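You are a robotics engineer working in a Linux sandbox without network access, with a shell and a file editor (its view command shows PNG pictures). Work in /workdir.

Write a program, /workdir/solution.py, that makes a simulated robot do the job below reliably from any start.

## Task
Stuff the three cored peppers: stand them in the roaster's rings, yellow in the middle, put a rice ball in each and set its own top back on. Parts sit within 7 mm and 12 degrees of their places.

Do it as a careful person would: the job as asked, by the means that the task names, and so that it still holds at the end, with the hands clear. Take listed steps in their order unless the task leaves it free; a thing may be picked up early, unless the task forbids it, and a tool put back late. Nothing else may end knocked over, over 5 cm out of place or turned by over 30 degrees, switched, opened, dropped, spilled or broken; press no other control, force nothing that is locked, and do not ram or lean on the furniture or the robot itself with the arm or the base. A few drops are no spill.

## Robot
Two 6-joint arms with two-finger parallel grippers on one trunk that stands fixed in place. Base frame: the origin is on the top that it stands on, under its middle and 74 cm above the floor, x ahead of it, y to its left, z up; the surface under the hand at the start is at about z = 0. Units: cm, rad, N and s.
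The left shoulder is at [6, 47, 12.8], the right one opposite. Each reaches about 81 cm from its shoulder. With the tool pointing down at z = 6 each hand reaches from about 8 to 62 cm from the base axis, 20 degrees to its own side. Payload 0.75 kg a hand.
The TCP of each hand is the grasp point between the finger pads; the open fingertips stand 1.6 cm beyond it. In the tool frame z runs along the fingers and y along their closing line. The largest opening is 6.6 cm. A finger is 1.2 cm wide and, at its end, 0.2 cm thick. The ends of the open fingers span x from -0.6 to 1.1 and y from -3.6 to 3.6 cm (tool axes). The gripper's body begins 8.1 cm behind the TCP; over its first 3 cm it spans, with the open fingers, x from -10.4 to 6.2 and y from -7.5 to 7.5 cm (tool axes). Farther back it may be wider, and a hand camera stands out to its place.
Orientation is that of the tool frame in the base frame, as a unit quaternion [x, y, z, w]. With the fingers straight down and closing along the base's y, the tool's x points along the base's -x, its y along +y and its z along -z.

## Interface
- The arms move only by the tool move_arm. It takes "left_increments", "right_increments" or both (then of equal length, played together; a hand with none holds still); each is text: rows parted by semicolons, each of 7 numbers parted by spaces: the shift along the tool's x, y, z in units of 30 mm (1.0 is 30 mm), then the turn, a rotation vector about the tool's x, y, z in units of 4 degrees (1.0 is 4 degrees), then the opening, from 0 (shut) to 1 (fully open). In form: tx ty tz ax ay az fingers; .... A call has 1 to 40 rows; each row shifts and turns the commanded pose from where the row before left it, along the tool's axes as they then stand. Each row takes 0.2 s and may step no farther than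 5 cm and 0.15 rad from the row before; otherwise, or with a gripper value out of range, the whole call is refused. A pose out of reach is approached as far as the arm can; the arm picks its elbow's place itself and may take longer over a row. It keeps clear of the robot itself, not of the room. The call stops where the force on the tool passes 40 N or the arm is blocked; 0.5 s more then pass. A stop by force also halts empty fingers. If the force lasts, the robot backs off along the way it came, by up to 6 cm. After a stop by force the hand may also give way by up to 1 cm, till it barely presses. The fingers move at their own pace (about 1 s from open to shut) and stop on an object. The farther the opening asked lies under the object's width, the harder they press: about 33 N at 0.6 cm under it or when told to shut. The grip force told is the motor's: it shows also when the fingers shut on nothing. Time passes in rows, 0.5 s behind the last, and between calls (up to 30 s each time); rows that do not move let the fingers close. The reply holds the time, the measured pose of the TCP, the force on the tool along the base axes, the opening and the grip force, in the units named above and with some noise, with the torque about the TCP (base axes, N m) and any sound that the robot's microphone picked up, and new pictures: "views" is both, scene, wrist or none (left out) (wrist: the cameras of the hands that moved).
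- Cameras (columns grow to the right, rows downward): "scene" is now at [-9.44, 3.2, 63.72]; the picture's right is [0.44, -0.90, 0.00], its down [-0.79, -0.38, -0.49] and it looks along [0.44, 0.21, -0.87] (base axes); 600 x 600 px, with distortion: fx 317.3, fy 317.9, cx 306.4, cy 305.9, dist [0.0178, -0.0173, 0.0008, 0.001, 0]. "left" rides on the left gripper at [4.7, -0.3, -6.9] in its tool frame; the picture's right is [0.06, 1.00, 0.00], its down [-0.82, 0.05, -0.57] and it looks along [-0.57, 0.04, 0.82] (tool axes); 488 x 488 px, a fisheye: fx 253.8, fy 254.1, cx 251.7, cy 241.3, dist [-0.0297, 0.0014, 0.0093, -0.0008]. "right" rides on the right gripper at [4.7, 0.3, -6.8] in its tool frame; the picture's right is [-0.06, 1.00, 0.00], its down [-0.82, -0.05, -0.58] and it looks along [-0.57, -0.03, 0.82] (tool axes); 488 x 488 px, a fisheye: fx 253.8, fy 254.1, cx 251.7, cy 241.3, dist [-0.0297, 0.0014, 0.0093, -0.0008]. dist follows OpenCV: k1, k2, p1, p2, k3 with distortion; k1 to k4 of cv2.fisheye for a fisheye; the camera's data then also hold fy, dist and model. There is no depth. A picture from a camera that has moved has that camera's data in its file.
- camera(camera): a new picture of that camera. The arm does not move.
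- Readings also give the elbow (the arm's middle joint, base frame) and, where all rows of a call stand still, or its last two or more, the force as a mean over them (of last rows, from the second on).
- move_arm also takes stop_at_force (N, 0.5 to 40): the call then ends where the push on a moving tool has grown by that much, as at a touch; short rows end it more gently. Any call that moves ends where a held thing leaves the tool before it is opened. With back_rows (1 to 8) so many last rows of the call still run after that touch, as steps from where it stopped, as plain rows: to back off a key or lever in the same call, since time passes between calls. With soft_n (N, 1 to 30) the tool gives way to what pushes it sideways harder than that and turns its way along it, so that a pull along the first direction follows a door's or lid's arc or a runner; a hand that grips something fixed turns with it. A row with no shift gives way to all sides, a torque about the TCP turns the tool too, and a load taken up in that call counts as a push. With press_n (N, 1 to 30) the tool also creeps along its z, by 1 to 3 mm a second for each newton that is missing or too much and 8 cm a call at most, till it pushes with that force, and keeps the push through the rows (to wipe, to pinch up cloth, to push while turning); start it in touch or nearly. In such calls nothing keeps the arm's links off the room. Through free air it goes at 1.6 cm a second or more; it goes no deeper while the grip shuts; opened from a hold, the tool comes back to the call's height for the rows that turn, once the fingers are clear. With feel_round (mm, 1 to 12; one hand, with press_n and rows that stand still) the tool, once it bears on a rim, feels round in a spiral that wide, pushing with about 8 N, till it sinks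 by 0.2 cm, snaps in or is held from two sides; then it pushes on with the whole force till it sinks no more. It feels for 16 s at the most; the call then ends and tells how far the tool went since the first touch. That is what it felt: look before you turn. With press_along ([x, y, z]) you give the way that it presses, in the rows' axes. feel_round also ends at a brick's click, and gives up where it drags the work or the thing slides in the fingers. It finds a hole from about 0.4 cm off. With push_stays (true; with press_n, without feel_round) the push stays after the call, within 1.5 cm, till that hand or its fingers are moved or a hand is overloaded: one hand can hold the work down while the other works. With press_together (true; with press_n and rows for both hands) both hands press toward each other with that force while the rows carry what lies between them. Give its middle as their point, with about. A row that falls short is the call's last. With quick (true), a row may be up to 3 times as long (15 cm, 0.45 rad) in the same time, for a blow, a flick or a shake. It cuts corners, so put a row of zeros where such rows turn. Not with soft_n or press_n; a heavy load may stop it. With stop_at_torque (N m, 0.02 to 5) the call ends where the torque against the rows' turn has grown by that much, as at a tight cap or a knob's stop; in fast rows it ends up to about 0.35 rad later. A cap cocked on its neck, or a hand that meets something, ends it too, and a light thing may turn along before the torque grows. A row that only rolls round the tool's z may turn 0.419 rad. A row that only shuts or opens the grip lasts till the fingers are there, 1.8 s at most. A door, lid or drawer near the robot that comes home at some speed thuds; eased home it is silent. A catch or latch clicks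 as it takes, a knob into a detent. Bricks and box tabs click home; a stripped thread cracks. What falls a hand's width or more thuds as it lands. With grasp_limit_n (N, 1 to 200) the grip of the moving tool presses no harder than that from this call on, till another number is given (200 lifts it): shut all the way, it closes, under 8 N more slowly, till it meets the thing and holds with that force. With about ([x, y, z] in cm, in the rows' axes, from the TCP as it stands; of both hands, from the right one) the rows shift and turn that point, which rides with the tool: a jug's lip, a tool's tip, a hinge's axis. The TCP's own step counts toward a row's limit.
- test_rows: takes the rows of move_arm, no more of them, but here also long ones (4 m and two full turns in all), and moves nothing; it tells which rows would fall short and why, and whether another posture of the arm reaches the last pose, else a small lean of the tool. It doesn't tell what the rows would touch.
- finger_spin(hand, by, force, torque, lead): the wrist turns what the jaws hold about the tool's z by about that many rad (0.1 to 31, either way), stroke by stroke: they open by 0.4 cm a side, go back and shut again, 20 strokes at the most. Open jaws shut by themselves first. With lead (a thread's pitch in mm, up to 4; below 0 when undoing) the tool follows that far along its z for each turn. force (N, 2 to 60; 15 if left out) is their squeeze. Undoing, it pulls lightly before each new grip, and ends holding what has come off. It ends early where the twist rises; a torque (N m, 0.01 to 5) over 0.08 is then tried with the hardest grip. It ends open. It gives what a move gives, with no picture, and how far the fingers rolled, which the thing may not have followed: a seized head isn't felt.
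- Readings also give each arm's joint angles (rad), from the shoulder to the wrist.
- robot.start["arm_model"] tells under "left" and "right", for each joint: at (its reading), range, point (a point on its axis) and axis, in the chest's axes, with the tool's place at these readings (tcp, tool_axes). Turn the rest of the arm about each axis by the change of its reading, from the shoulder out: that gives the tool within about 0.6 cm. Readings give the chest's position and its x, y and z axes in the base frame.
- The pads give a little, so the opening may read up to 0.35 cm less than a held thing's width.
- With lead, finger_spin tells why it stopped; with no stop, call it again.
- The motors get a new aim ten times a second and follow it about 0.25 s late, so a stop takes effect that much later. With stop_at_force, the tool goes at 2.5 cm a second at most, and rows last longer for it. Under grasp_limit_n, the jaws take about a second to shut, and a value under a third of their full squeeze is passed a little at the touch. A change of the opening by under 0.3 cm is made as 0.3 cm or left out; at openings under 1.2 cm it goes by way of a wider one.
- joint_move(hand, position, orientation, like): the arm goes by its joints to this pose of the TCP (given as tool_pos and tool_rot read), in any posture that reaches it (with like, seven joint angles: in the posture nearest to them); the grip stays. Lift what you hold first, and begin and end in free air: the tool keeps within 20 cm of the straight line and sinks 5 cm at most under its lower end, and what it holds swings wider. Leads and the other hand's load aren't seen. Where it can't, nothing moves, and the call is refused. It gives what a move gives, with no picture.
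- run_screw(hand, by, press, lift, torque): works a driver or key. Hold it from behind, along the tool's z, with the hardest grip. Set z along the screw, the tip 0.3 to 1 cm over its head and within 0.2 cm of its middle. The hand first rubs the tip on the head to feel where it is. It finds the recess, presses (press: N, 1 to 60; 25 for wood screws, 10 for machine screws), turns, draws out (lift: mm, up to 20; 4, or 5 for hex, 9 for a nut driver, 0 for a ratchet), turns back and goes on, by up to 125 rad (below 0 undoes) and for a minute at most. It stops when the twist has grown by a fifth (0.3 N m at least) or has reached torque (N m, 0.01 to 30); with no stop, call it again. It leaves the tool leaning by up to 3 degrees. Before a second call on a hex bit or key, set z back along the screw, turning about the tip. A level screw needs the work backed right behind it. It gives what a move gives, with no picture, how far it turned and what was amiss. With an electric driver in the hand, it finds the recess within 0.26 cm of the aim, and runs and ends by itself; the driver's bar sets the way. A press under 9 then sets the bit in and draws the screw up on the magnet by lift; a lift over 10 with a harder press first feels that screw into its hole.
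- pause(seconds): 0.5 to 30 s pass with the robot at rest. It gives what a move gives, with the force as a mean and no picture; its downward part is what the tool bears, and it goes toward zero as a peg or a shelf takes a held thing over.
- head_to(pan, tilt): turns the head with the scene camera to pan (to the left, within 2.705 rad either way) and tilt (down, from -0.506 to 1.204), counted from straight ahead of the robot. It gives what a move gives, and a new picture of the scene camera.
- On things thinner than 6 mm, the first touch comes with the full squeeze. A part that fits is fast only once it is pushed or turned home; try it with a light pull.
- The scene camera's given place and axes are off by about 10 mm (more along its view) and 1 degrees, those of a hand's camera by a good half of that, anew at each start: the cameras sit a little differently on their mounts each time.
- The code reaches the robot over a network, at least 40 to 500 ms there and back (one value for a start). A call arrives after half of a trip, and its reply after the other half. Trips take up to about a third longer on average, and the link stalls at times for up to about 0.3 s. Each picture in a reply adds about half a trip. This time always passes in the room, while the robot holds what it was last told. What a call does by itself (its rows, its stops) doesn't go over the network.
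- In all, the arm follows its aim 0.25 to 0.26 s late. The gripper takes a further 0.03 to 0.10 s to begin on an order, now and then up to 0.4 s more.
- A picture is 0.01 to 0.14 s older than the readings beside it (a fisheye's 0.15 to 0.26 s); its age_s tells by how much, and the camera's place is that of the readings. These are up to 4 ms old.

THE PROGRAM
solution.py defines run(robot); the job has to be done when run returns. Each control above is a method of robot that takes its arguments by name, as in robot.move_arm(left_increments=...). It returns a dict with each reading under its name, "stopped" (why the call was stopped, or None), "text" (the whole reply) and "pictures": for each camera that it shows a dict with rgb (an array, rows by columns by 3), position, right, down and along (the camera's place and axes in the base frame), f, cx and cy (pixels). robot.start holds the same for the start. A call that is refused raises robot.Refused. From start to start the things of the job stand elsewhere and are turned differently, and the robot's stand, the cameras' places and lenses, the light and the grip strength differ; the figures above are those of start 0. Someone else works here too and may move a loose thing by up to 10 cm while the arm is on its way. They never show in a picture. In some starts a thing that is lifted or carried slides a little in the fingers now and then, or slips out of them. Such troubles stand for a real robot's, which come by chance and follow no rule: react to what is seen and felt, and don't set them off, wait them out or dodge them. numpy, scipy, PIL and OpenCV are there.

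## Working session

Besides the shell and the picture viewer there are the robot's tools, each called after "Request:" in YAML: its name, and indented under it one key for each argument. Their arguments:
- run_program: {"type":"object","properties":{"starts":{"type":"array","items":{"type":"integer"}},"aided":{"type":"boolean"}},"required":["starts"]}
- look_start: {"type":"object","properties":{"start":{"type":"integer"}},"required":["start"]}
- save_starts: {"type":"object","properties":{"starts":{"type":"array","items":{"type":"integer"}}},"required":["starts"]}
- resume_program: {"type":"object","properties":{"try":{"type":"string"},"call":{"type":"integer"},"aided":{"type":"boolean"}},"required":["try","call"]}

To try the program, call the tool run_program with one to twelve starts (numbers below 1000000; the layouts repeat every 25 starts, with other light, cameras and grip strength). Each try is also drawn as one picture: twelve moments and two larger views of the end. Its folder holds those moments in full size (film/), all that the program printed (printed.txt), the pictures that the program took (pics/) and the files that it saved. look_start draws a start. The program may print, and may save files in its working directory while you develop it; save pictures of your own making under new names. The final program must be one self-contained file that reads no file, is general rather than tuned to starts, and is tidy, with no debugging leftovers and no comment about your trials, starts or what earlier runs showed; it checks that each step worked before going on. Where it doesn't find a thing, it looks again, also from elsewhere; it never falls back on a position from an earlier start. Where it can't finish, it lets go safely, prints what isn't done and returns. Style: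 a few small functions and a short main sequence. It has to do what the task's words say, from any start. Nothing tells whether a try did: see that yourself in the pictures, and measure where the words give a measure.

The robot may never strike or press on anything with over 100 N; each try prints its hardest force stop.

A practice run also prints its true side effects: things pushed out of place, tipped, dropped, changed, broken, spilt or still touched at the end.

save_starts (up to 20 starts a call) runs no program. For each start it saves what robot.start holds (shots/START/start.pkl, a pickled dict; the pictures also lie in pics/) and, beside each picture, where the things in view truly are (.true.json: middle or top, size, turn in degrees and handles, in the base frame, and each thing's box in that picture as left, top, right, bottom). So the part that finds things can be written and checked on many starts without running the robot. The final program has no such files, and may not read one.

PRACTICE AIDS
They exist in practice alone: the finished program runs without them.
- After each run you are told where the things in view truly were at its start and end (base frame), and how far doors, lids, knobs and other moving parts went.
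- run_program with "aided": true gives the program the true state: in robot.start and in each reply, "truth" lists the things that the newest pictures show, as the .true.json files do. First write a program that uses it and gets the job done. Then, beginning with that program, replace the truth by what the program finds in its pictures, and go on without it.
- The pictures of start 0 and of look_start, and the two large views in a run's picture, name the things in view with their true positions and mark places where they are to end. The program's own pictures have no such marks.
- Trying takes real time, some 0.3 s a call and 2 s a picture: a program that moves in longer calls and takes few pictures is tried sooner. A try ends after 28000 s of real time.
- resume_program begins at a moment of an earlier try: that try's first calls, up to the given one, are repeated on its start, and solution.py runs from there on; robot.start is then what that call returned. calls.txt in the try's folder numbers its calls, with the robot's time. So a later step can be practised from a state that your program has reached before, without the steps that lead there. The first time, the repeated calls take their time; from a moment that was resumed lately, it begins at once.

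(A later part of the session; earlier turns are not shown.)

```bash
cd /workdir; cat > dev/common.py <<'E'
import json,pickle,numpy as np,cv2,itertools
from scipy.spatial.transform import Rotation as R
from scipy.optimize import least_squares
def camR(p): 
    M=np.array([p['right'],p['down'],p['along']],float).T
    u,s,vt=np.linalg.svd(M); return u@vt
def proj(p,X,Rm=None,t=None):
    Rm=camR(p) if Rm is None else Rm; t=np.array(p['position']) if t is None else t
    c=(np.asarray(X,float)-t)@Rm; k=p['dist']
    if p['model']=='fisheye':
        r=np.hypot(c[...,0],c[...,1]); th=np.arctan2(r,c[...,2]); t2=th*th
        d=th*(1+t2*(k[0]+t2*(k[1]+t2*(k[2]+t2*k[3]))))/np.maximum(r,1e-9)
        x,y=c[...,0]*d,c[...,1]*d
    else:
        a,b=c[...,0]/c[...,2],c[...,1]/c[...,2]; r2=a*a+b*b
        g=1+r2*(k[0]+r2*(k[1]+r2*k[4]))
        x=a*g+2*k[2]*a*b+k[3]*(r2+2*a*a); y=b*g+k[2]*(r2+2*b*b)+2*k[3]*a*b
    return np.stack([p['f']*x+p['cx'],p['fy']*y+p['cy']],-1)
def corners(t):
    s=np.array(list(itertools.product([-.5,.5],repeat=3)))*t['size']
    return s@R.from_euler('z',t['yaw'],degrees=True).as_matrix().T+t['centre']
def truecam(p,things,names=None):
    T=[t for t in things if 'box' in t and t['tilt']==0 and 'leaflet' not in t['name']]
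    R0=camR(p);t0=np.array(p['position'],float)
    def res(x):
        Rm=R0@R.from_rotvec(x[:3]).as_matrix(); o=[]
        for t in T:
            uv=proj(p,corners(t),Rm,t0+x[3:]); b=np.r_[uv.min(0),uv.max(0)]-t['box']
            o.append(b)
        return np.concatenate(o)
    s=least_squares(res,np.zeros(6),loss='soft_l1',f_scale=1)
    return R0@R.from_rotvec(s.x[:3]).as_matrix(),t0+s.x[3:],res(s.x).reshape(-1,4),T
E
cat > dev/err.py <<'E'
from common import *
np.set_printoptions(precision=1,suppress=True,linewidth=200)
for i in range(0,40,2):
    d=pickle.load(open(f'../shots/{i}/start.pkl','rb'))
    s=''
    for c in ['scene','left','right']:
        p=d['pictures'][c]; th=json.load(open(f'../shots/{i}/pics/000_{c}.true.json'))['things']
        Rm,t,r,T=truecam(p,th)
        if i==0 and c=='left':
            for a,b in zip(T,r): print(a['name'],b)
        s+=f" | {c} rot {np.degrees(R.from_matrix(Rm@camR(p).T).as_rotvec())} dp {t-p['position']} res {np.median(abs(r)):.1f} n{len(T)}"
    print(i,s)
E
cd dev; python3 err.py
```

```text
pepper roaster [ 60.9   1.4 -43.6 -20.3]
cored red pepper [-8.7 -8.3  0.1  0.2]
rice ball [-0.   3.1  0.3 -2.1]
red pepper top [-9.7 -6.   4.1  0.4]
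cored yellow pepper [-1.7 -8.2  9.4  1.1]
rice ball [-1.1  0.3  1.  -0.2]
yellow pepper top [0.1 0.6 7.9 2.9]
cored green pepper [ 1.5 -8.2  6.7  2. ]
rice ball [-2.8 -4.5  2.8  5.3]
oblong plate [ 18.1  24.3 -25.3  -4.7]
bamboo chopping board [ -1.2  -0.  -26.1  -0.8]
yellow pepper wedge [-1.4  0.3 -0.   1.9]
0  | scene rot [ 1.  -1.6  0.6] dp [-2.4 -0.5 -2.1] res 2.8 n13 | left rot [-2.8 -0.5  2.3] dp [-0.1 -1.   0.4] res 2.5 n12 | right rot [ 0.3 -3.1 -1.7] dp [-1.2 -1.   0.1] res 5.7 n11
2  | scene rot [ 0.5 -1.  -1.5] dp [-1.2  1.3 -1.9] res 2.7 n14 | left rot [-1.9 -1.7 -1.8] dp [-2.4  1.   0.4] res 2.6 n13 | right rot [-0.5  5.6  0.7] dp [ 3.1 -1.3  1.7] res 4.4 n10
4  | scene rot [-0.2  0.2  0.5] dp [-1.2 -0.9  1.7] res 3.2 n14 | left rot [ 1.3 -3.3  0.1] dp [-0.4 -0.4  0.1] res 3.3 n13 | right rot [-0.8  0.   0.7] dp [-0.4 -0.9  1.1] res 3.5 n11
6  | scene rot [-1.  -0.1  0.2] dp [-0.4  1.   2.2] res 2.6 n12 | left rot [ 1.4 -2.   2.9] dp [-0.3 -0.6  0.8] res 3.0 n10 | right rot [ 3.3  3.3 -4.6] dp [ 0.6 -1.5  1.4] res 5.3 n11
8  | scene rot [-0.1 -1.1 -0.1] dp [-1.7  1.5  0.2] res 4.2 n13 | left rot [-2.2  1.6  0.6] dp [ 0.6 -0.4 -0.1] res 3.2 n11 | right rot [ 0.9 -2.9 -1.5] dp [-1.9 -0.   0.5] res 2.0 n6
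10  | scene rot [ 0.  -1.5 -0.4] dp [-3.   1.6  0.8] res 3.4 n14 | left rot [ 2.1 -4.1  3.2] dp [-1.9 -0.3 -0.3] res 5.6 n9 | right rot [-1.8  8.8  0.1] dp [3.9 0.5 1. ] res 1.8 n6
12  | scene rot [-0.1 -3.5 -0.8] dp [-2.2  2.  -1.1] res 3.3 n15 | left rot [-0.4 -2.5 -2.8] dp [-1.  -0.1  1. ] res 3.5 n13 | right rot [  2.3 -11.2  -1.7] dp [-5.  -0.2 -2. ] res 3.6 n5
14  | scene rot [ 1.  -0.3 -1.4] dp [-2.2  0.3  0.6] res 2.2 n13 | left rot [0.4 2.7 2.5] dp [ 0.6 -0.   1.4] res 4.2 n10 | right rot [-0.1 -3.3  0.7] dp [-1.7 -0.2 -0.1] res 5.9 n11
16  | scene rot [-0.3  0.6 -0.3] dp [-0.3  0.1  1.1] res 3.5 n12 | left rot [-1.7 -6.6 -0.1] dp [-3.6  0.9  0. ] res 3.7 n8 | right rot [  2.6 -16.1  -3.4] dp [-7.4 -0.3 -1.1] res 2.0 n4
18  | scene rot [ 0.4 -4.3 -0.4] dp [-5.8  0.  -1.4] res 2.3 n13 | left rot [ 1.6 -3.8 -2.3] dp [-2.6 -0.6  0.3] res 3.4 n13 | right rot [ 2.8 -3.4 -0.5] dp [-1.9 -0.5  1.1] res 3.5 n12
20  | scene rot [ 2.  -3.9  0.3] dp [-4.  -0.7 -3.6] res 2.9 n13 | left rot [-0.2 -7.4 -1. ] dp [-3.8  0.3 -1.7] res 3.3 n11 | right rot [ 2.6 -7.3  2.1] dp [-3.4  0.  -0.8] res 5.6 n11
22  | scene rot [-0.4 -1.4 -0.2] dp [-4.9 -0.9 -2. ] res 3.0 n14 | left rot [-1.6 -1.  -0.7] dp [-1.4  0.4  0.9] res 2.8 n14 | right rot [0.  0.6 2.5] dp [ 0.4 -2.3  0.4] res 5.0 n10
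24  | scene rot [1.2 0.2 0.5] dp [ 0.1 -1.9  0.5] res 3.2 n15 | left rot [5.5 1.5 0.5] dp [ 1.2 -3.4  0.6] res 4.3 n7 | right rot [ 0.3 -7.7  1.7] dp [-3.1 -1.8 -0.4] res 3.2 n5
26  | scene rot [-1.4 -2.1  0.3] dp [-1.8  1.5 -2. ] res 2.7 n13 | left rot [-2.2  0.4 -4.6] dp [ 0.4  0.5 -0.1] res 2.2 n11 | right rot [5.8 3.8 2.5] dp [ 2.  -1.4 -2.6] res 3.2 n8
28  | scene rot [-1.3 -2.5 -0.6] dp [-3.7  1.1 -1. ] res 3.7 n11 | left rot [-0.6 -6.5 -4.6] dp [-4.6  0.1 -1.1] res 4.5 n9 | right rot [-0.6  4.8  1.6] dp [ 0.7 -0.3  1. ] res 2.5 n6
30  | scene rot [-0.2 -2.6  0.8] dp [-3.  -0.6 -1. ] res 2.8 n15 | left rot [ 3.3 -1.8  1. ] dp [ 0.2 -1.2  0.8] res 3.2 n15 | right rot [ 0.4 -3.1  1.1] dp [-2.3 -0.6 -0.7] res 3.9 n12
32  | scene rot [ 0.7 -3.  -0.1] dp [-2.9 -1.1 -2.5] res 3.3 n14 | left rot [-3.  -7.9  1.9] dp [-3.2 -0.6 -0.7] res 3.5 n11 | right rot [-5.  -3.2 -1.3] dp [-1.4  0.8 -0.1] res 1.9 n4
34  | scene rot [-0.3  1.   0.7] dp [ 0.9 -1.3  3.1] res 2.8 n15 | left rot [ 3.2  5.6 -2.4] dp [0.9 0.2 2.1] res 5.6 n9 | right rot [ 4.3 -2.2  4.6] dp [-0.8 -3.4 -1.3] res 2.3 n5
36  | scene rot [ 1.  -1.4 -0.4] dp [-2.6  0.2  0.5] res 2.9 n13 | left rot [-1.  -3.8 -0.1] dp [-2.2 -0.7  0.9] res 5.6 n11 | right rot [ 1.6 -0.2  2.9] dp [-0.4 -0.8 -0. ] res 4.3 n11
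38  | scene rot [-1.   1.2 -1.1] dp [-0.5  1.3  2.7] res 2.7 n14 | left rot [-0.9  3.9  0.8] dp [2.4 0.3 0.5] res 3.5 n8 | right rot [-19.9 -31.9 -11.9] dp [-14.8  10.3  -3. ] res 2.8 n5
```

```bash
cd /workdir; cat > solution.py <<'E'
import numpy as np, pickle, os, sys, time
from scipy.spatial.transform import Rotation as Rot
LOG=[]
def pose(r,h='left'):
    return np.array(r[h+'_tool_pos']),Rot.from_quat(r[h+'_tool_rot']).as_matrix()
def rows(p0,R0,p1,R1,g,step=3.0,ang=0.12):
    rv=Rot.from_matrix(R0.T@R1).as_rotvec()
    n=int(max(1,np.ceil(np.linalg.norm(p1-p0)/step),np.ceil(np.linalg.norm(rv)/ang)))
    out=[];Rc=R0
    for i in range(n):
        d=Rc.T@(p1-p0)/n/3; a=np.degrees(rv/n)/4
        out.append(' '.join(f'{v:.5f}' for v in [*d,*a,g])); Rc=Rc@Rot.from_rotvec(rv/n).as_matrix()
    return ';'.join(out)
DOWN=np.diag([-1.,1,-1])
def ori(yaw=0,pitch=0,roll=0):
    return Rot.from_euler('ZYX',[yaw,pitch,roll],degrees=True).as_matrix()@DOWN
def run(robot):
    print(os.getcwd(),os.listdir('.'),os.path.exists('/workdir/dev'),os.cpu_count())
    r=robot.start; print(r['truth'] if 'truth' in r else None)
    p,Rm=pose(r)
    def rep(tag,r,pc,Rc):
        q,Q=pose(r)
        print(tag,'t',r['time'],'cmd',np.round(pc,2),'err',np.round(q-pc,2),'rot',np.round(np.degrees(Rot.from_matrix(Q@Rc.T).as_rotvec()),2),'F',r['left_ft_force'],r['stopped'],r['left_grip_width'])
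        LOG.append((tag,pc,Rc,r))
    for i in range(3):
        r=robot.move_arm(left_increments='0 0 0 0 0 0 1'); rep('zero',r,p,Rm)
    print(r['text'])
    r=robot.move_arm(right_increments=rows(*pose(r,'right'),np.array([30,-30,24.]),DOWN,1))
    tg=[((32.5,27.9,20),0,0),((32.5,27.9,14),0,0),((32.5,27.9,10),0,0),((32.5,27.9,14),0,-30),((32.5,27.9,14),45,0),((28,28,14),-60,0),((22.6,25.5,12),0,0),((22.6,25.5,8),0,0),((24,26,10),0,-30),((22.6,25.5,10),60,-30),
        ((24,11,20),-45,0),((24,11,12),-45,0),((24,11,12),-90,0),((24,11,12),0,0),((30,11,9),-45,0),((34.6,-3.3,12),-60,-15),((34.6,-3.3,7),-60,-15),((30,20,25),0,0),((32,44,14),0,0),((23,50,12),0,0),((35,50,25),90,0),((35,45,25),90,-30),((35,35,25),0,0)]
    for t,y,pi in tg:
        p1=np.array(t,float);R1=ori(y,pi)
        r=robot.move_arm(left_increments=rows(p,Rm,p1,R1,1)); p,Rm=p1,R1; rep('move',r,p,Rm)
        r=robot.pause(seconds=0.5); rep('  pause',r,p,Rm)
        r=robot.camera(camera='left'); rep('  cam',r,p,Rm)
    print(r['text'])
    for g in [0.75,0.5,0.25,0]:
        r=robot.move_arm(left_increments=f'0 0 0 0 0 0 {g};'*2+f'0 0 0 0 0 0 {g}',views='wrist'); rep('grip',r,p,Rm)
    r=robot.joint_move(hand='left',position=[30,30,25],orientation=[0,1,0,0]); rep('jm',r,np.array([30,30,25]),DOWN); print(r['text'])
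    r=robot.move_arm(left_increments='0 0 0 0 0 0 1'); rep('zero',r,np.array([30,30,25]),DOWN)
    print(robot.test_rows(left_increments='-20 0 0 0 0 0 1'))
    for pan,tilt in [(1.0,1.0),(0.6,1.0),(1.57,0.9)]:
        r=robot.head_to(pan=pan,tilt=tilt); LOG.append(('head',None,None,r))
    pickle.dump(LOG,open('log.pkl','wb'))
E
```

```text
(no output)
```

Request:
run_program:
  starts: [0]
  aided: true

```text
start 0: the program crashed; ended at 10 s after 7 calls; force stops 0; side effects: none; picture: runs/004_start0/film.png
truly, at the start (base frame, cm): pepper roaster middle [23.6, 11.0, 1.6], turned 180.0 degrees; cored red pepper middle [31.7, 44.0, 3.8], turned -102.0 degrees; rice ball middle [27.9, -5.5, 2.3], turned -81.0 degrees; red pepper top middle [22.6, 25.5, 2.0], turned 61.0 degrees; cored yellow pepper middle [32.5, 27.9, 2.8], turned 25.0 degrees; rice ball middle [34.6, -3.3, 2.3], turned -11.0 degrees; yellow pepper top middle [22.6, 50.4, 3.0], turned -120.0 degrees; cored green pepper middle [42.5, 23.7, 2.8], turned 172.0 degrees; rice ball middle [41.7, -3.2, 2.3], turned 59.0 degrees; green pepper top middle [17.8, 38.2, 2.6], turned 43.0 degrees; oblong plate middle [34.7, -3.8, 0.6], turned -81.0 degrees; bamboo chopping board middle [32.8, 42.1, 0.5], turned -90.0 degrees; green pepper wedge middle [32.4, -25.6, 2.3], turned 110.0 degrees; red pepper wedge middle [25.0, -25.8, 2.3], turned -110.0 degrees; yellow pepper wedge middle [39.9, -25.8, 2.3], turned -65.0 degrees; leaflet middle [58.2, 13.9, 13.3], turned -90.0 degrees
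truly, at the end (base frame, cm): pepper roaster middle [23.6, 11.0, 1.6], turned 180.0 degrees; cored red pepper middle [31.7, 44.0, 3.8], turned -102.0 degrees; rice ball middle [27.9, -5.5, 2.3], turned -81.0 degrees; red pepper top middle [22.6, 25.5, 2.0], turned 61.0 degrees; cored yellow pepper middle [32.5, 27.9, 2.8], turned 25.0 degrees; rice ball middle [34.6, -3.3, 2.3], turned -11.0 degrees; yellow pepper top middle [22.6, 50.4, 3.0], turned -120.0 degrees; cored green pepper middle [42.5, 23.7, 2.8], turned 172.0 degrees; rice ball middle [41.7, -3.2, 2.3], turned 59.0 degrees; green pepper top middle [17.8, 38.2, 2.6], turned 43.0 degrees; orange pepper wedge middle [32.2, -33.6, 2.3], turned 70.0 degrees; green pepper wedge middle [32.4, -25.6, 2.3], turned 110.0 degrees; green pepper wedge middle [24.7, -33.4, 2.3], turned -75.0 degrees; red pepper wedge middle [25.0, -25.8, 2.3], turned -110.0 degrees; small white chopping board middle [32.3, -29.6, 0.5], turned -90.0 degrees; green pepper wedge middle [40.1, -33.2, 2.3], turned -120.0 degrees
1.0, 3.7]}, {'name': 'red pepper wedge', 'centre': [25.0, -25.8, 2.3], 'size': [3.4, 1.5, 2.6], 'yaw': -110.0, 'tilt': 1, 'foot_top_z': [1.0, 3.6]}, {'name': 'yellow pepper wedge', 'centre': [39.9, -25.8, 2.3], 'size': [3.4, 1.5, 2.6], 'yaw': -65.0, 'tilt': 0, 'foot_top_z': [1.0, 3.7]}, {'name': 'leaflet', 'centre': [58.2, 13.9, 13.3], 'size': [42.0, 19.3, 26.5], 'yaw': -90.0, 'tilt': 0, 'foot_top_z': [0.0, 26.5]}]
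zero t 0.9 cmd [31.48 36.59 23.71] err [-0.01  0.01  0.  ] rot [ 0.   -0.    0.11] F [-1.1, 0.4, -0.8] None 6.6
zero t 1.9 cmd [31.48 36.59 23.71] err [0.   0.01 0.01] rot [ 0.   -0.    0.11] F [-1.0, 0.8, -0.1] None 6.6
zero t 3.0 cmd [31.48 36.59 23.71] err [0.   0.01 0.01] rot [ 0.   -0.    0.11] F [-0.1, 0.3, 0.0] None 6.6
time: 3.0
left_tool_pos: [31.48, 36.6, 23.72]
left_tool_rot: [0.0, 1.0, 0.001, -0.005]
left_ft_force: [-0.1, 0.3, 0.0]
left_mean force: [-1.24, 0.39, -0.84]
left_wrist_torque: [-0.05, -0.04, 0.01]
left_grip_width: 6.6
left_gripper_force: 0.0
left_joint angles: [0.386, -0.269, 0.0, 1.827, 0.002, 1.595, 0.386]
left_elbow: [3.89, 47.81, 43.31]
right_tool_pos: [28.89, 0.25, 20.94]
right_tool_rot: [-0.002, 1.0, -0.007, -0.004]
right_ft_force: [-1.8, -4.5, -1.8]
right_mean force: [-2.63, -4.91, -2.61]
right_wrist_torque: [0.09, -0.07, -0.01]
right_grip_width: 6.6
right_gripper_force: 0.1
right_joint angles: [1.119, 0.731, 0.0, 0.51, 0.003, 1.918, 1.115]
right_elbow: [16.69, -25.0, 31.2]
left joints allow a turn about the tool's z of: [3.316, -2.618]
chest position: [0.01, 0.01, 12.8]
chest axes: [[1.0, 0.0, 0.0], [0.0, 1.0, 0.0], [0.0, 0.0, 1.0]]
head pan, tilt: [0.454, 1.063]
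move t 7.6 cmd [32.5 27.9 20. ] err [-0.29  0.25 -0.04] rot [0.46 0.57 0.11] F [-2.5, 2.7, -1.3] None 6.6
  pause t 9.0 cmd [32.5 27.9 20. ] err [-0.24  0.23 -0.04] rot [0.46 0.57 0.11] F [-2.3, 1.0, -0.2] None 6.6
Traceback (most recent call last):
  File "solution.py", line 35, in run
    r=robot.camera(camera='left'); rep('  cam',r,p,Rm)
                                   ~~~^^^^^^^^^^^^^^^^
  File "solution.py", line 22, in rep
    q,Q=pose(r)
        ~~~~^^^
  File "solution.py", line 5, in pose
    return np.array(r[h+'_tool_pos']),Rot.from_quat(r[h+'_tool_rot']).as_matrix()
                    ~^^^^^^^^^^^^^^^
KeyError: 'left_tool_pos'
```

```bash
cd /workdir; head -c 300 runs/004_start0/printed.txt; ls runs/004_start0 runs/004_start0/*/; cat runs/004_start0/calls.txt; python3 - <<'E'
s=open('solution.py').read()
s=s.replace("r=robot.camera(camera='left'); rep('  cam',r,p,Rm)","c=robot.camera(camera='left'); LOG.append(('cam',p,Rm,{**r,**c}))")
s=s.replace("print(r['truth'] if 'truth' in r else None)","")
s=s.replace("    print(r['text'])\n    for g","    print(c['text'],list(c))\n    for g")
s=s.replace("    print(r['text'])\n    r=robot.move","    r=robot.move")
s=s.replace("rep('  pause',r,p,Rm)","")
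s=s.replace("; print(r['text'])","")
open('solution.py','w').write(s)
E
```

```text
/workdir/runs/004_start0 ['.link', 'solution.py', 'printed.txt', 'pics'] True 2
[{'name': 'pepper roaster', 'centre': [23.6, 11.0, 1.6], 'size': [27.5, 10.8, 3.3], 'yaw': 180.0, 'tilt': 0, 'foot_top_z': [0.0, 3.3]}, {'name': 'cored red pepper', 'centre': [31.7, 44.0, 3.8], 'size': [5.4, 5.4, 5.5], 'runs/004_start0:
calls.txt
film
film.png
pics
printed.txt
solution.py

runs/004_start0/film/:
00_0s.png
01_0s.png
02_0s.png
03_6s.png
04_6s.png
05_6s.png
06_6s.png
07_6s.png
08_6s.png
09_10s.png
10_10s.png
11_10s.png

runs/004_start0/pics/:
000_left.json
000_left.png
000_right.json
000_right.png
000_scene.json
000_scene.png
008_left.json
008_left.png
1 0.9 s move_arm
2 1.9 s move_arm
3 3.0 s move_arm
4 6.0 s move_arm
5 7.6 s move_arm
6 9.0 s pause
7 9.3 s camera
```

Request:
run_program:
  starts: [0]
  aided: true

```text
start 0: the program ran to its end; ended at 121 s after 83 calls; force stops 0; side effects: none; picture: runs/005_start0/film.png
truly, at the start (base frame, cm): pepper roaster middle [23.6, 11.0, 1.6], turned 180.0 degrees; cored red pepper middle [31.7, 44.0, 3.8], turned -102.0 degrees; rice ball middle [27.9, -5.5, 2.3], turned -81.0 degrees; red pepper top middle [22.6, 25.5, 2.0], turned 61.0 degrees; cored yellow pepper middle [32.5, 27.9, 2.8], turned 25.0 degrees; rice ball middle [34.6, -3.3, 2.3], turned -11.0 degrees; yellow pepper top middle [22.6, 50.4, 3.0], turned -120.0 degrees; cored green pepper middle [42.5, 23.7, 2.8], turned 172.0 degrees; rice ball middle [41.7, -3.2, 2.3], turned 59.0 degrees; green pepper top middle [17.8, 38.2, 2.6], turned 43.0 degrees; oblong plate middle [34.7, -3.8, 0.6], turned -81.0 degrees; bamboo chopping board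 middle [32.8, 42.1, 0.5], turned -90.0 degrees; green pepper wedge middle [32.4, -25.6, 2.3], turned 110.0 degrees; red pepper wedge middle [25.0, -25.8, 2.3], turned -110.0 degrees; yellow pepper wedge middle [39.9, -25.8, 2.3], turned -65.0 degrees; leaflet middle [58.2, 13.9, 13.3], turned -90.0 degrees
truly, at the end (base frame, cm): pepper roaster middle [23.6, 11.0, 1.6], turned 180.0 degrees; cored red pepper middle [31.7, 44.0, 3.8], turned -102.0 degrees; rice ball middle [27.9, -5.5, 2.3], turned -81.0 degrees; red pepper top middle [22.6, 25.5, 2.0], turned 61.0 degrees; cored yellow pepper middle [32.5, 27.9, 2.8], turned 25.0 degrees; rice ball middle [34.6, -3.3, 2.3], turned -11.0 degrees; yellow pepper top middle [22.6, 50.4, 3.0], turned -120.0 degrees; cored green pepper middle [42.5, 23.7, 2.8], turned 172.0 degrees; rice ball middle [41.7, -3.2, 2.3], turned 59.0 degrees; green pepper top middle [17.8, 38.2, 2.6], turned 43.0 degrees; orange pepper wedge middle [32.2, -33.6, 2.3], turned 70.0 degrees; green pepper wedge middle [32.4, -25.6, 2.3], turned 110.0 degrees; green pepper wedge middle [24.7, -33.4, 2.3], turned -75.0 degrees; red pepper wedge middle [25.0, -25.8, 2.3], turned -110.0 degrees; small white chopping board middle [32.3, -29.6, 0.5], turned -90.0 degrees; green pepper wedge middle [40.1, -33.2, 2.3], turned -120.0 degrees
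ext': 'left hand would fall short: row 1 (row 1: the arm is stretched; short by 35.2 cm and 0.0 rad; no clear posture reaches the last pose from here)', 'left hand would fall short': 'row 1 (row 1: the arm is stretched; short by 35.2 cm and 0.0 rad; no clear posture reaches the last pose from here)', 'truth': [{'name': 'pepper roaster', 'centre': [23.6, 11.0, 1.6], 'size': [27.5, 10.8, 3.3], 'yaw': 180.0, 'tilt': 0, 'foot_top_z': [0.0, 3.3]}, {'name': 'cored red pepper', 'centre': [31.7, 44.0, 3.8], 'size': [5.4, 5.4, 5.5], 'yaw': -102.0, 'tilt': 0, 'foot_top_z': [1.0, 6.5]}, {'name': 'rice ball', 'centre': [27.9, -5.5, 2.3], 'size': [3.4, 3.4, 3.6], 'yaw': -81.0, 'tilt': 0, 'foot_top_z': [0.5, 4.1]}, {'name': 'red pepper top', 'centre': [22.6, 25.5, 2.0], 'size': [5.3, 5.3, 3.9], 'yaw': 61.0, 'tilt': 0, 'foot_top_z': [0.0, 3.9]}, {'name': 'cored yellow pepper', 'centre': [32.5, 27.9, 2.8], 'size': [5.4, 5.5, 5.5], 'yaw': 25.0, 'tilt': 0, 'foot_top_z': [0.0, 5.5]}, {'name': 'rice ball', 'centre': [34.6, -3.3, 2.3], 'size': [3.4, 3.4, 3.6], 'yaw': -11.0, 'tilt': 0, 'foot_top_z': [0.5, 4.1]}, {'name': 'yellow pepper top', 'centre': [22.6, 50.4, 3.0], 'size': [5.3, 5.3, 3.9], 'yaw': -120.0, 'tilt': 0, 'foot_top_z': [1.0, 4.9]}, {'name': 'cored green pepper', 'centre': [42.5, 23.7, 2.8], 'size': [5.4, 5.4, 5.5], 'yaw': 172.0, 'tilt': 0, 'foot_top_z': [0.0, 5.5]}, {'name': 'rice ball', 'centre': [41.7, -3.2, 2.3], 'size': [3.4, 3.4, 3.6], 'yaw': 59.0, 'tilt': 0, 'foot_top_z': [0.5, 4.1]}, {'name': 'green pepper top', 'centre': [17.8, 38.2, 2.6], 'size': [5.3, 5.3, 3.9], 'yaw': 43.0, 'tilt': 15, 'foot_top_z': [-0.2, 5.5]}, {'name': 'orange pepper wedge', 'centre': [32.2, -33.6, 2.3], 'size': [3.4, 1.5, 2.7], 'yaw': 70.0, 'tilt': 0, 'foot_top_z': [1.0, 3.7]}, {'name': 'green pepper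 wedge', 'centre': [32.4, -25.6, 2.3], 'size': [3.4, 1.5, 2.6], 'yaw': 110.0, 'tilt': 0, 'foot_top_z': [1.0, 3.7]}, {'name': 'green pepper wedge', 'centre': [24.7, -33.4, 2.3], 'size': [3.4, 1.5, 2.6], 'yaw': -75.0, 'tilt': 0, 'foot_top_z': [1.0, 3.7]}, {'name': 'red pepper wedge', 'centre': [25.0, -25.8, 2.3], 'size': [3.4, 1.5, 2.6], 'yaw': -110.0, 'tilt': 1, 'foot_top_z': [1.0, 3.6]}, {'name': 'small white chopping board', 'centre': [32.3, -29.6, 0.5], 'size': [16.0, 24.0, 1.0], 'yaw': -90.0, 'tilt': 0, 'foot_top_z': [0.0, 1.0]}, {'name': 'green pepper wedge', 'centre': [40.1, -33.2, 2.3], 'size': [3.4, 1.5, 2.6], 'yaw': -120.0, 'tilt': 0, 'foot_top_z': [1.0, 3.7]}], 'pictures': {}}
```

```bash
cd /workdir; cut -c1-170 runs/005_start0/printed.txt | tail -n +2; cat > dev/m1.py <<'E'
from common import *
L=pickle.load(open('../runs/005_start0/log.pkl','rb'))
ims=[l[3]['pictures']['left']['rgb'][...,::-1] for l in L if l[0]=='cam']
cv2.imwrite('t.png',np.vstack([np.hstack(ims[i:i+4]) for i in (0,4,8)]))
ims.append([l[3]['pictures']['left']['rgb'][...,::-1] for l in L if l[0]=='grip'][-1])
cv2.imwrite('t2.png',np.vstack([np.hstack(ims[i:i+4]) for i in (12,16,20)]))
E
cd dev; python3 m1.py
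```

```text
zero t 0.9 cmd [31.48 36.59 23.71] err [-0.01  0.01  0.  ] rot [ 0.   -0.    0.11] F [-1.1, 0.4, -0.8] None 6.6
zero t 1.9 cmd [31.48 36.59 23.71] err [0.   0.01 0.01] rot [ 0.   -0.    0.11] F [-1.0, 0.8, -0.1] None 6.6
zero t 3.0 cmd [31.48 36.59 23.71] err [0.   0.01 0.01] rot [ 0.   -0.    0.11] F [-0.1, 0.3, 0.0] None 6.6
move t 7.6 cmd [32.5 27.9 20. ] err [-0.26  0.24 -0.05] rot [0.46 0.57 0.11] F [-2.4, 2.7, -1.3] None 6.6
move t 10.7 cmd [32.5 27.9 14. ] err [ 0.19 -0.02  0.39] rot [ 0.   -0.34  0.11] F [0.5, -0.5, 1.1] None 6.6
move t 13.8 cmd [32.5 27.9 10. ] err [0.11 0.   0.47] rot [ 0.   -0.34  0.11] F [0.0, -0.1, 1.8] None 6.6
move t 17.6 cmd [32.5 27.9 14. ] err [ 0.01  0.04 -0.29] rot [0.27 0.45 0.31] F [2.4, -2.6, 0.8] None 6.6
move t 22.0 cmd [32.5 27.9 14. ] err [-0.06  0.01 -0.06] rot [ 0.54 -0.4  -0.33] F [-2.1, 1.9, -1.1] None 6.6
move t 27.9 cmd [28. 28. 14.] err [ 0.25 -0.03 -0.29] rot [0.54 0.48 0.67] F [2.6, -2.7, -0.1] None 6.6
move t 32.7 cmd [22.6 25.5 12. ] err [ 0.13  0.12 -0.09] rot [ 0.69  0.   -0.23] F [2.5, -2.7, 0.4] None 6.6
move t 35.8 cmd [22.6 25.5  8. ] err [0.14 0.06 0.52] rot [ 0.   -0.46  0.11] F [0.5, -0.6, 1.5] None 6.6
move t 39.6 cmd [24. 26. 10.] err [0.16 0.   0.03] rot [ 0.27 -0.02  0.31] F [2.2, -3.1, -1.7] None 6.6
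move t 44.1 cmd [22.6 25.5 10. ] err [0.06 0.2  0.02] rot [ 0.13 -0.46 -0.75] F [-1.3, 3.1, -0.1] None 6.6
move t 50.0 cmd [24. 11. 20.] err [ 0.01 -0.04 -0.08] rot [ 0.72 -0.67  0.08] F [-2.8, 4.0, -1.1] None 6.6
move t 53.4 cmd [24. 11. 12.] err [0.06 0.   0.42] rot [ 0.5  -0.58 -0.13] F [-0.4, 0.4, 1.5] None 6.6
move t 57.5 cmd [24. 11. 12.] err [0.14 0.05 0.17] rot [ 0.49 -0.65  0.32] F [-1.0, 0.4, 1.0] None 6.6
move t 63.0 cmd [24. 11. 12.] err [ 0.15  0.08 -0.01] rot [ 0.46 -0.57 -0.34] F [-0.7, 2.3, 0.5] None 6.6
move t 67.3 cmd [30. 11.  9.] err [-0.03  0.28 -0.21] rot [ 0.74 -0.31  0.23] F [-2.9, 4.6, -0.7] None 6.6
move t 71.3 cmd [34.6 -3.3 12. ] err [ 0.2   0.39 -0.42] rot [ 0.81 -0.16  0.48] F [-3.6, 5.7, -1.2] None 6.6
move t 74.4 cmd [34.6 -3.3  7. ] err [0.31 0.1  0.07] rot [ 0.52 -0.27  0.22] F [0.8, -0.3, 1.2] None 6.6
move t 79.1 cmd [30. 20. 25.] err [ 0.5  -0.52 -0.54] rot [ 0.92 -0.23 -0.34] F [2.1, -2.8, 1.1] None 6.6
move t 83.6 cmd [32. 44. 14.] err [ 0.13 -0.1  -0.1 ] rot [0.11 0.11 0.11] F [1.8, -0.8, 1.2] None 6.6
move t 87.1 cmd [23. 50. 12.] err [ 0.27 -0.14 -0.12] rot [-0.11 -0.34  0.11] F [3.1, 1.5, 0.2] None 6.6
move t 92.7 cmd [35. 50. 25.] err [-0.16 -2.13 -0.6 ] rot [-1.87  0.73 -5.03] F [-1.3, -14.0, -9.2] None 6.6
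move t 96.4 cmd [35. 45. 25.] err [ 0.01 -0.01  0.21] rot [-0.83 -0.51  0.03] F [-0.5, 0.8, -0.8] None 6.6
move t 102.0 cmd [35. 35. 25.] err [-0.11 -0.02  0.06] rot [ 0.34 -0.34 -0.11] F [-3.7, 0.8, -2.9] None 6.6
taken ['stopped', 'text', 'taken', 'truth', 'pictures']
grip t 105.5 cmd [35. 35. 25.] err [-0.11 -0.04  0.01] rot [ 0.34 -0.11 -0.11] F [-2.8, 0.6, -1.9] None 5.0
grip t 107.3 cmd [35. 35. 25.] err [-0.1  -0.06  0.02] rot [ 0.23  0.   -0.11] F [-0.1, 0.0, -0.5] None 3.3
grip t 109.1 cmd [35. 35. 25.] err [-0.1  -0.06  0.04] rot [ 0.23  0.   -0.11] F [-1.7, 2.3, -1.0] None 1.6
grip t 110.9 cmd [35. 35. 25.] err [-0.1  -0.06  0.06] rot [ 0.23  0.   -0.11] F [-1.6, 0.2, -2.4] None 0.0
jm t 112.4 cmd [30 30 25] err [ 0.15 -0.04 -0.56] rot [0.57 0.92 0.11] F [2.9, -2.5, 1.8] None 0.0
zero t 114.2 cmd [30 30 25] err [ 0.12 -0.05 -0.57] rot [0.57 0.92 0.11] F [3.1, -2.4, 1.4] None 6.6
{'stopped': None, 'text': 'left hand would fall short: row 1 (row 1: the arm is stretched; short by 35.2 cm and 0.0 rad; no clear posture reaches the last pose from here)
```

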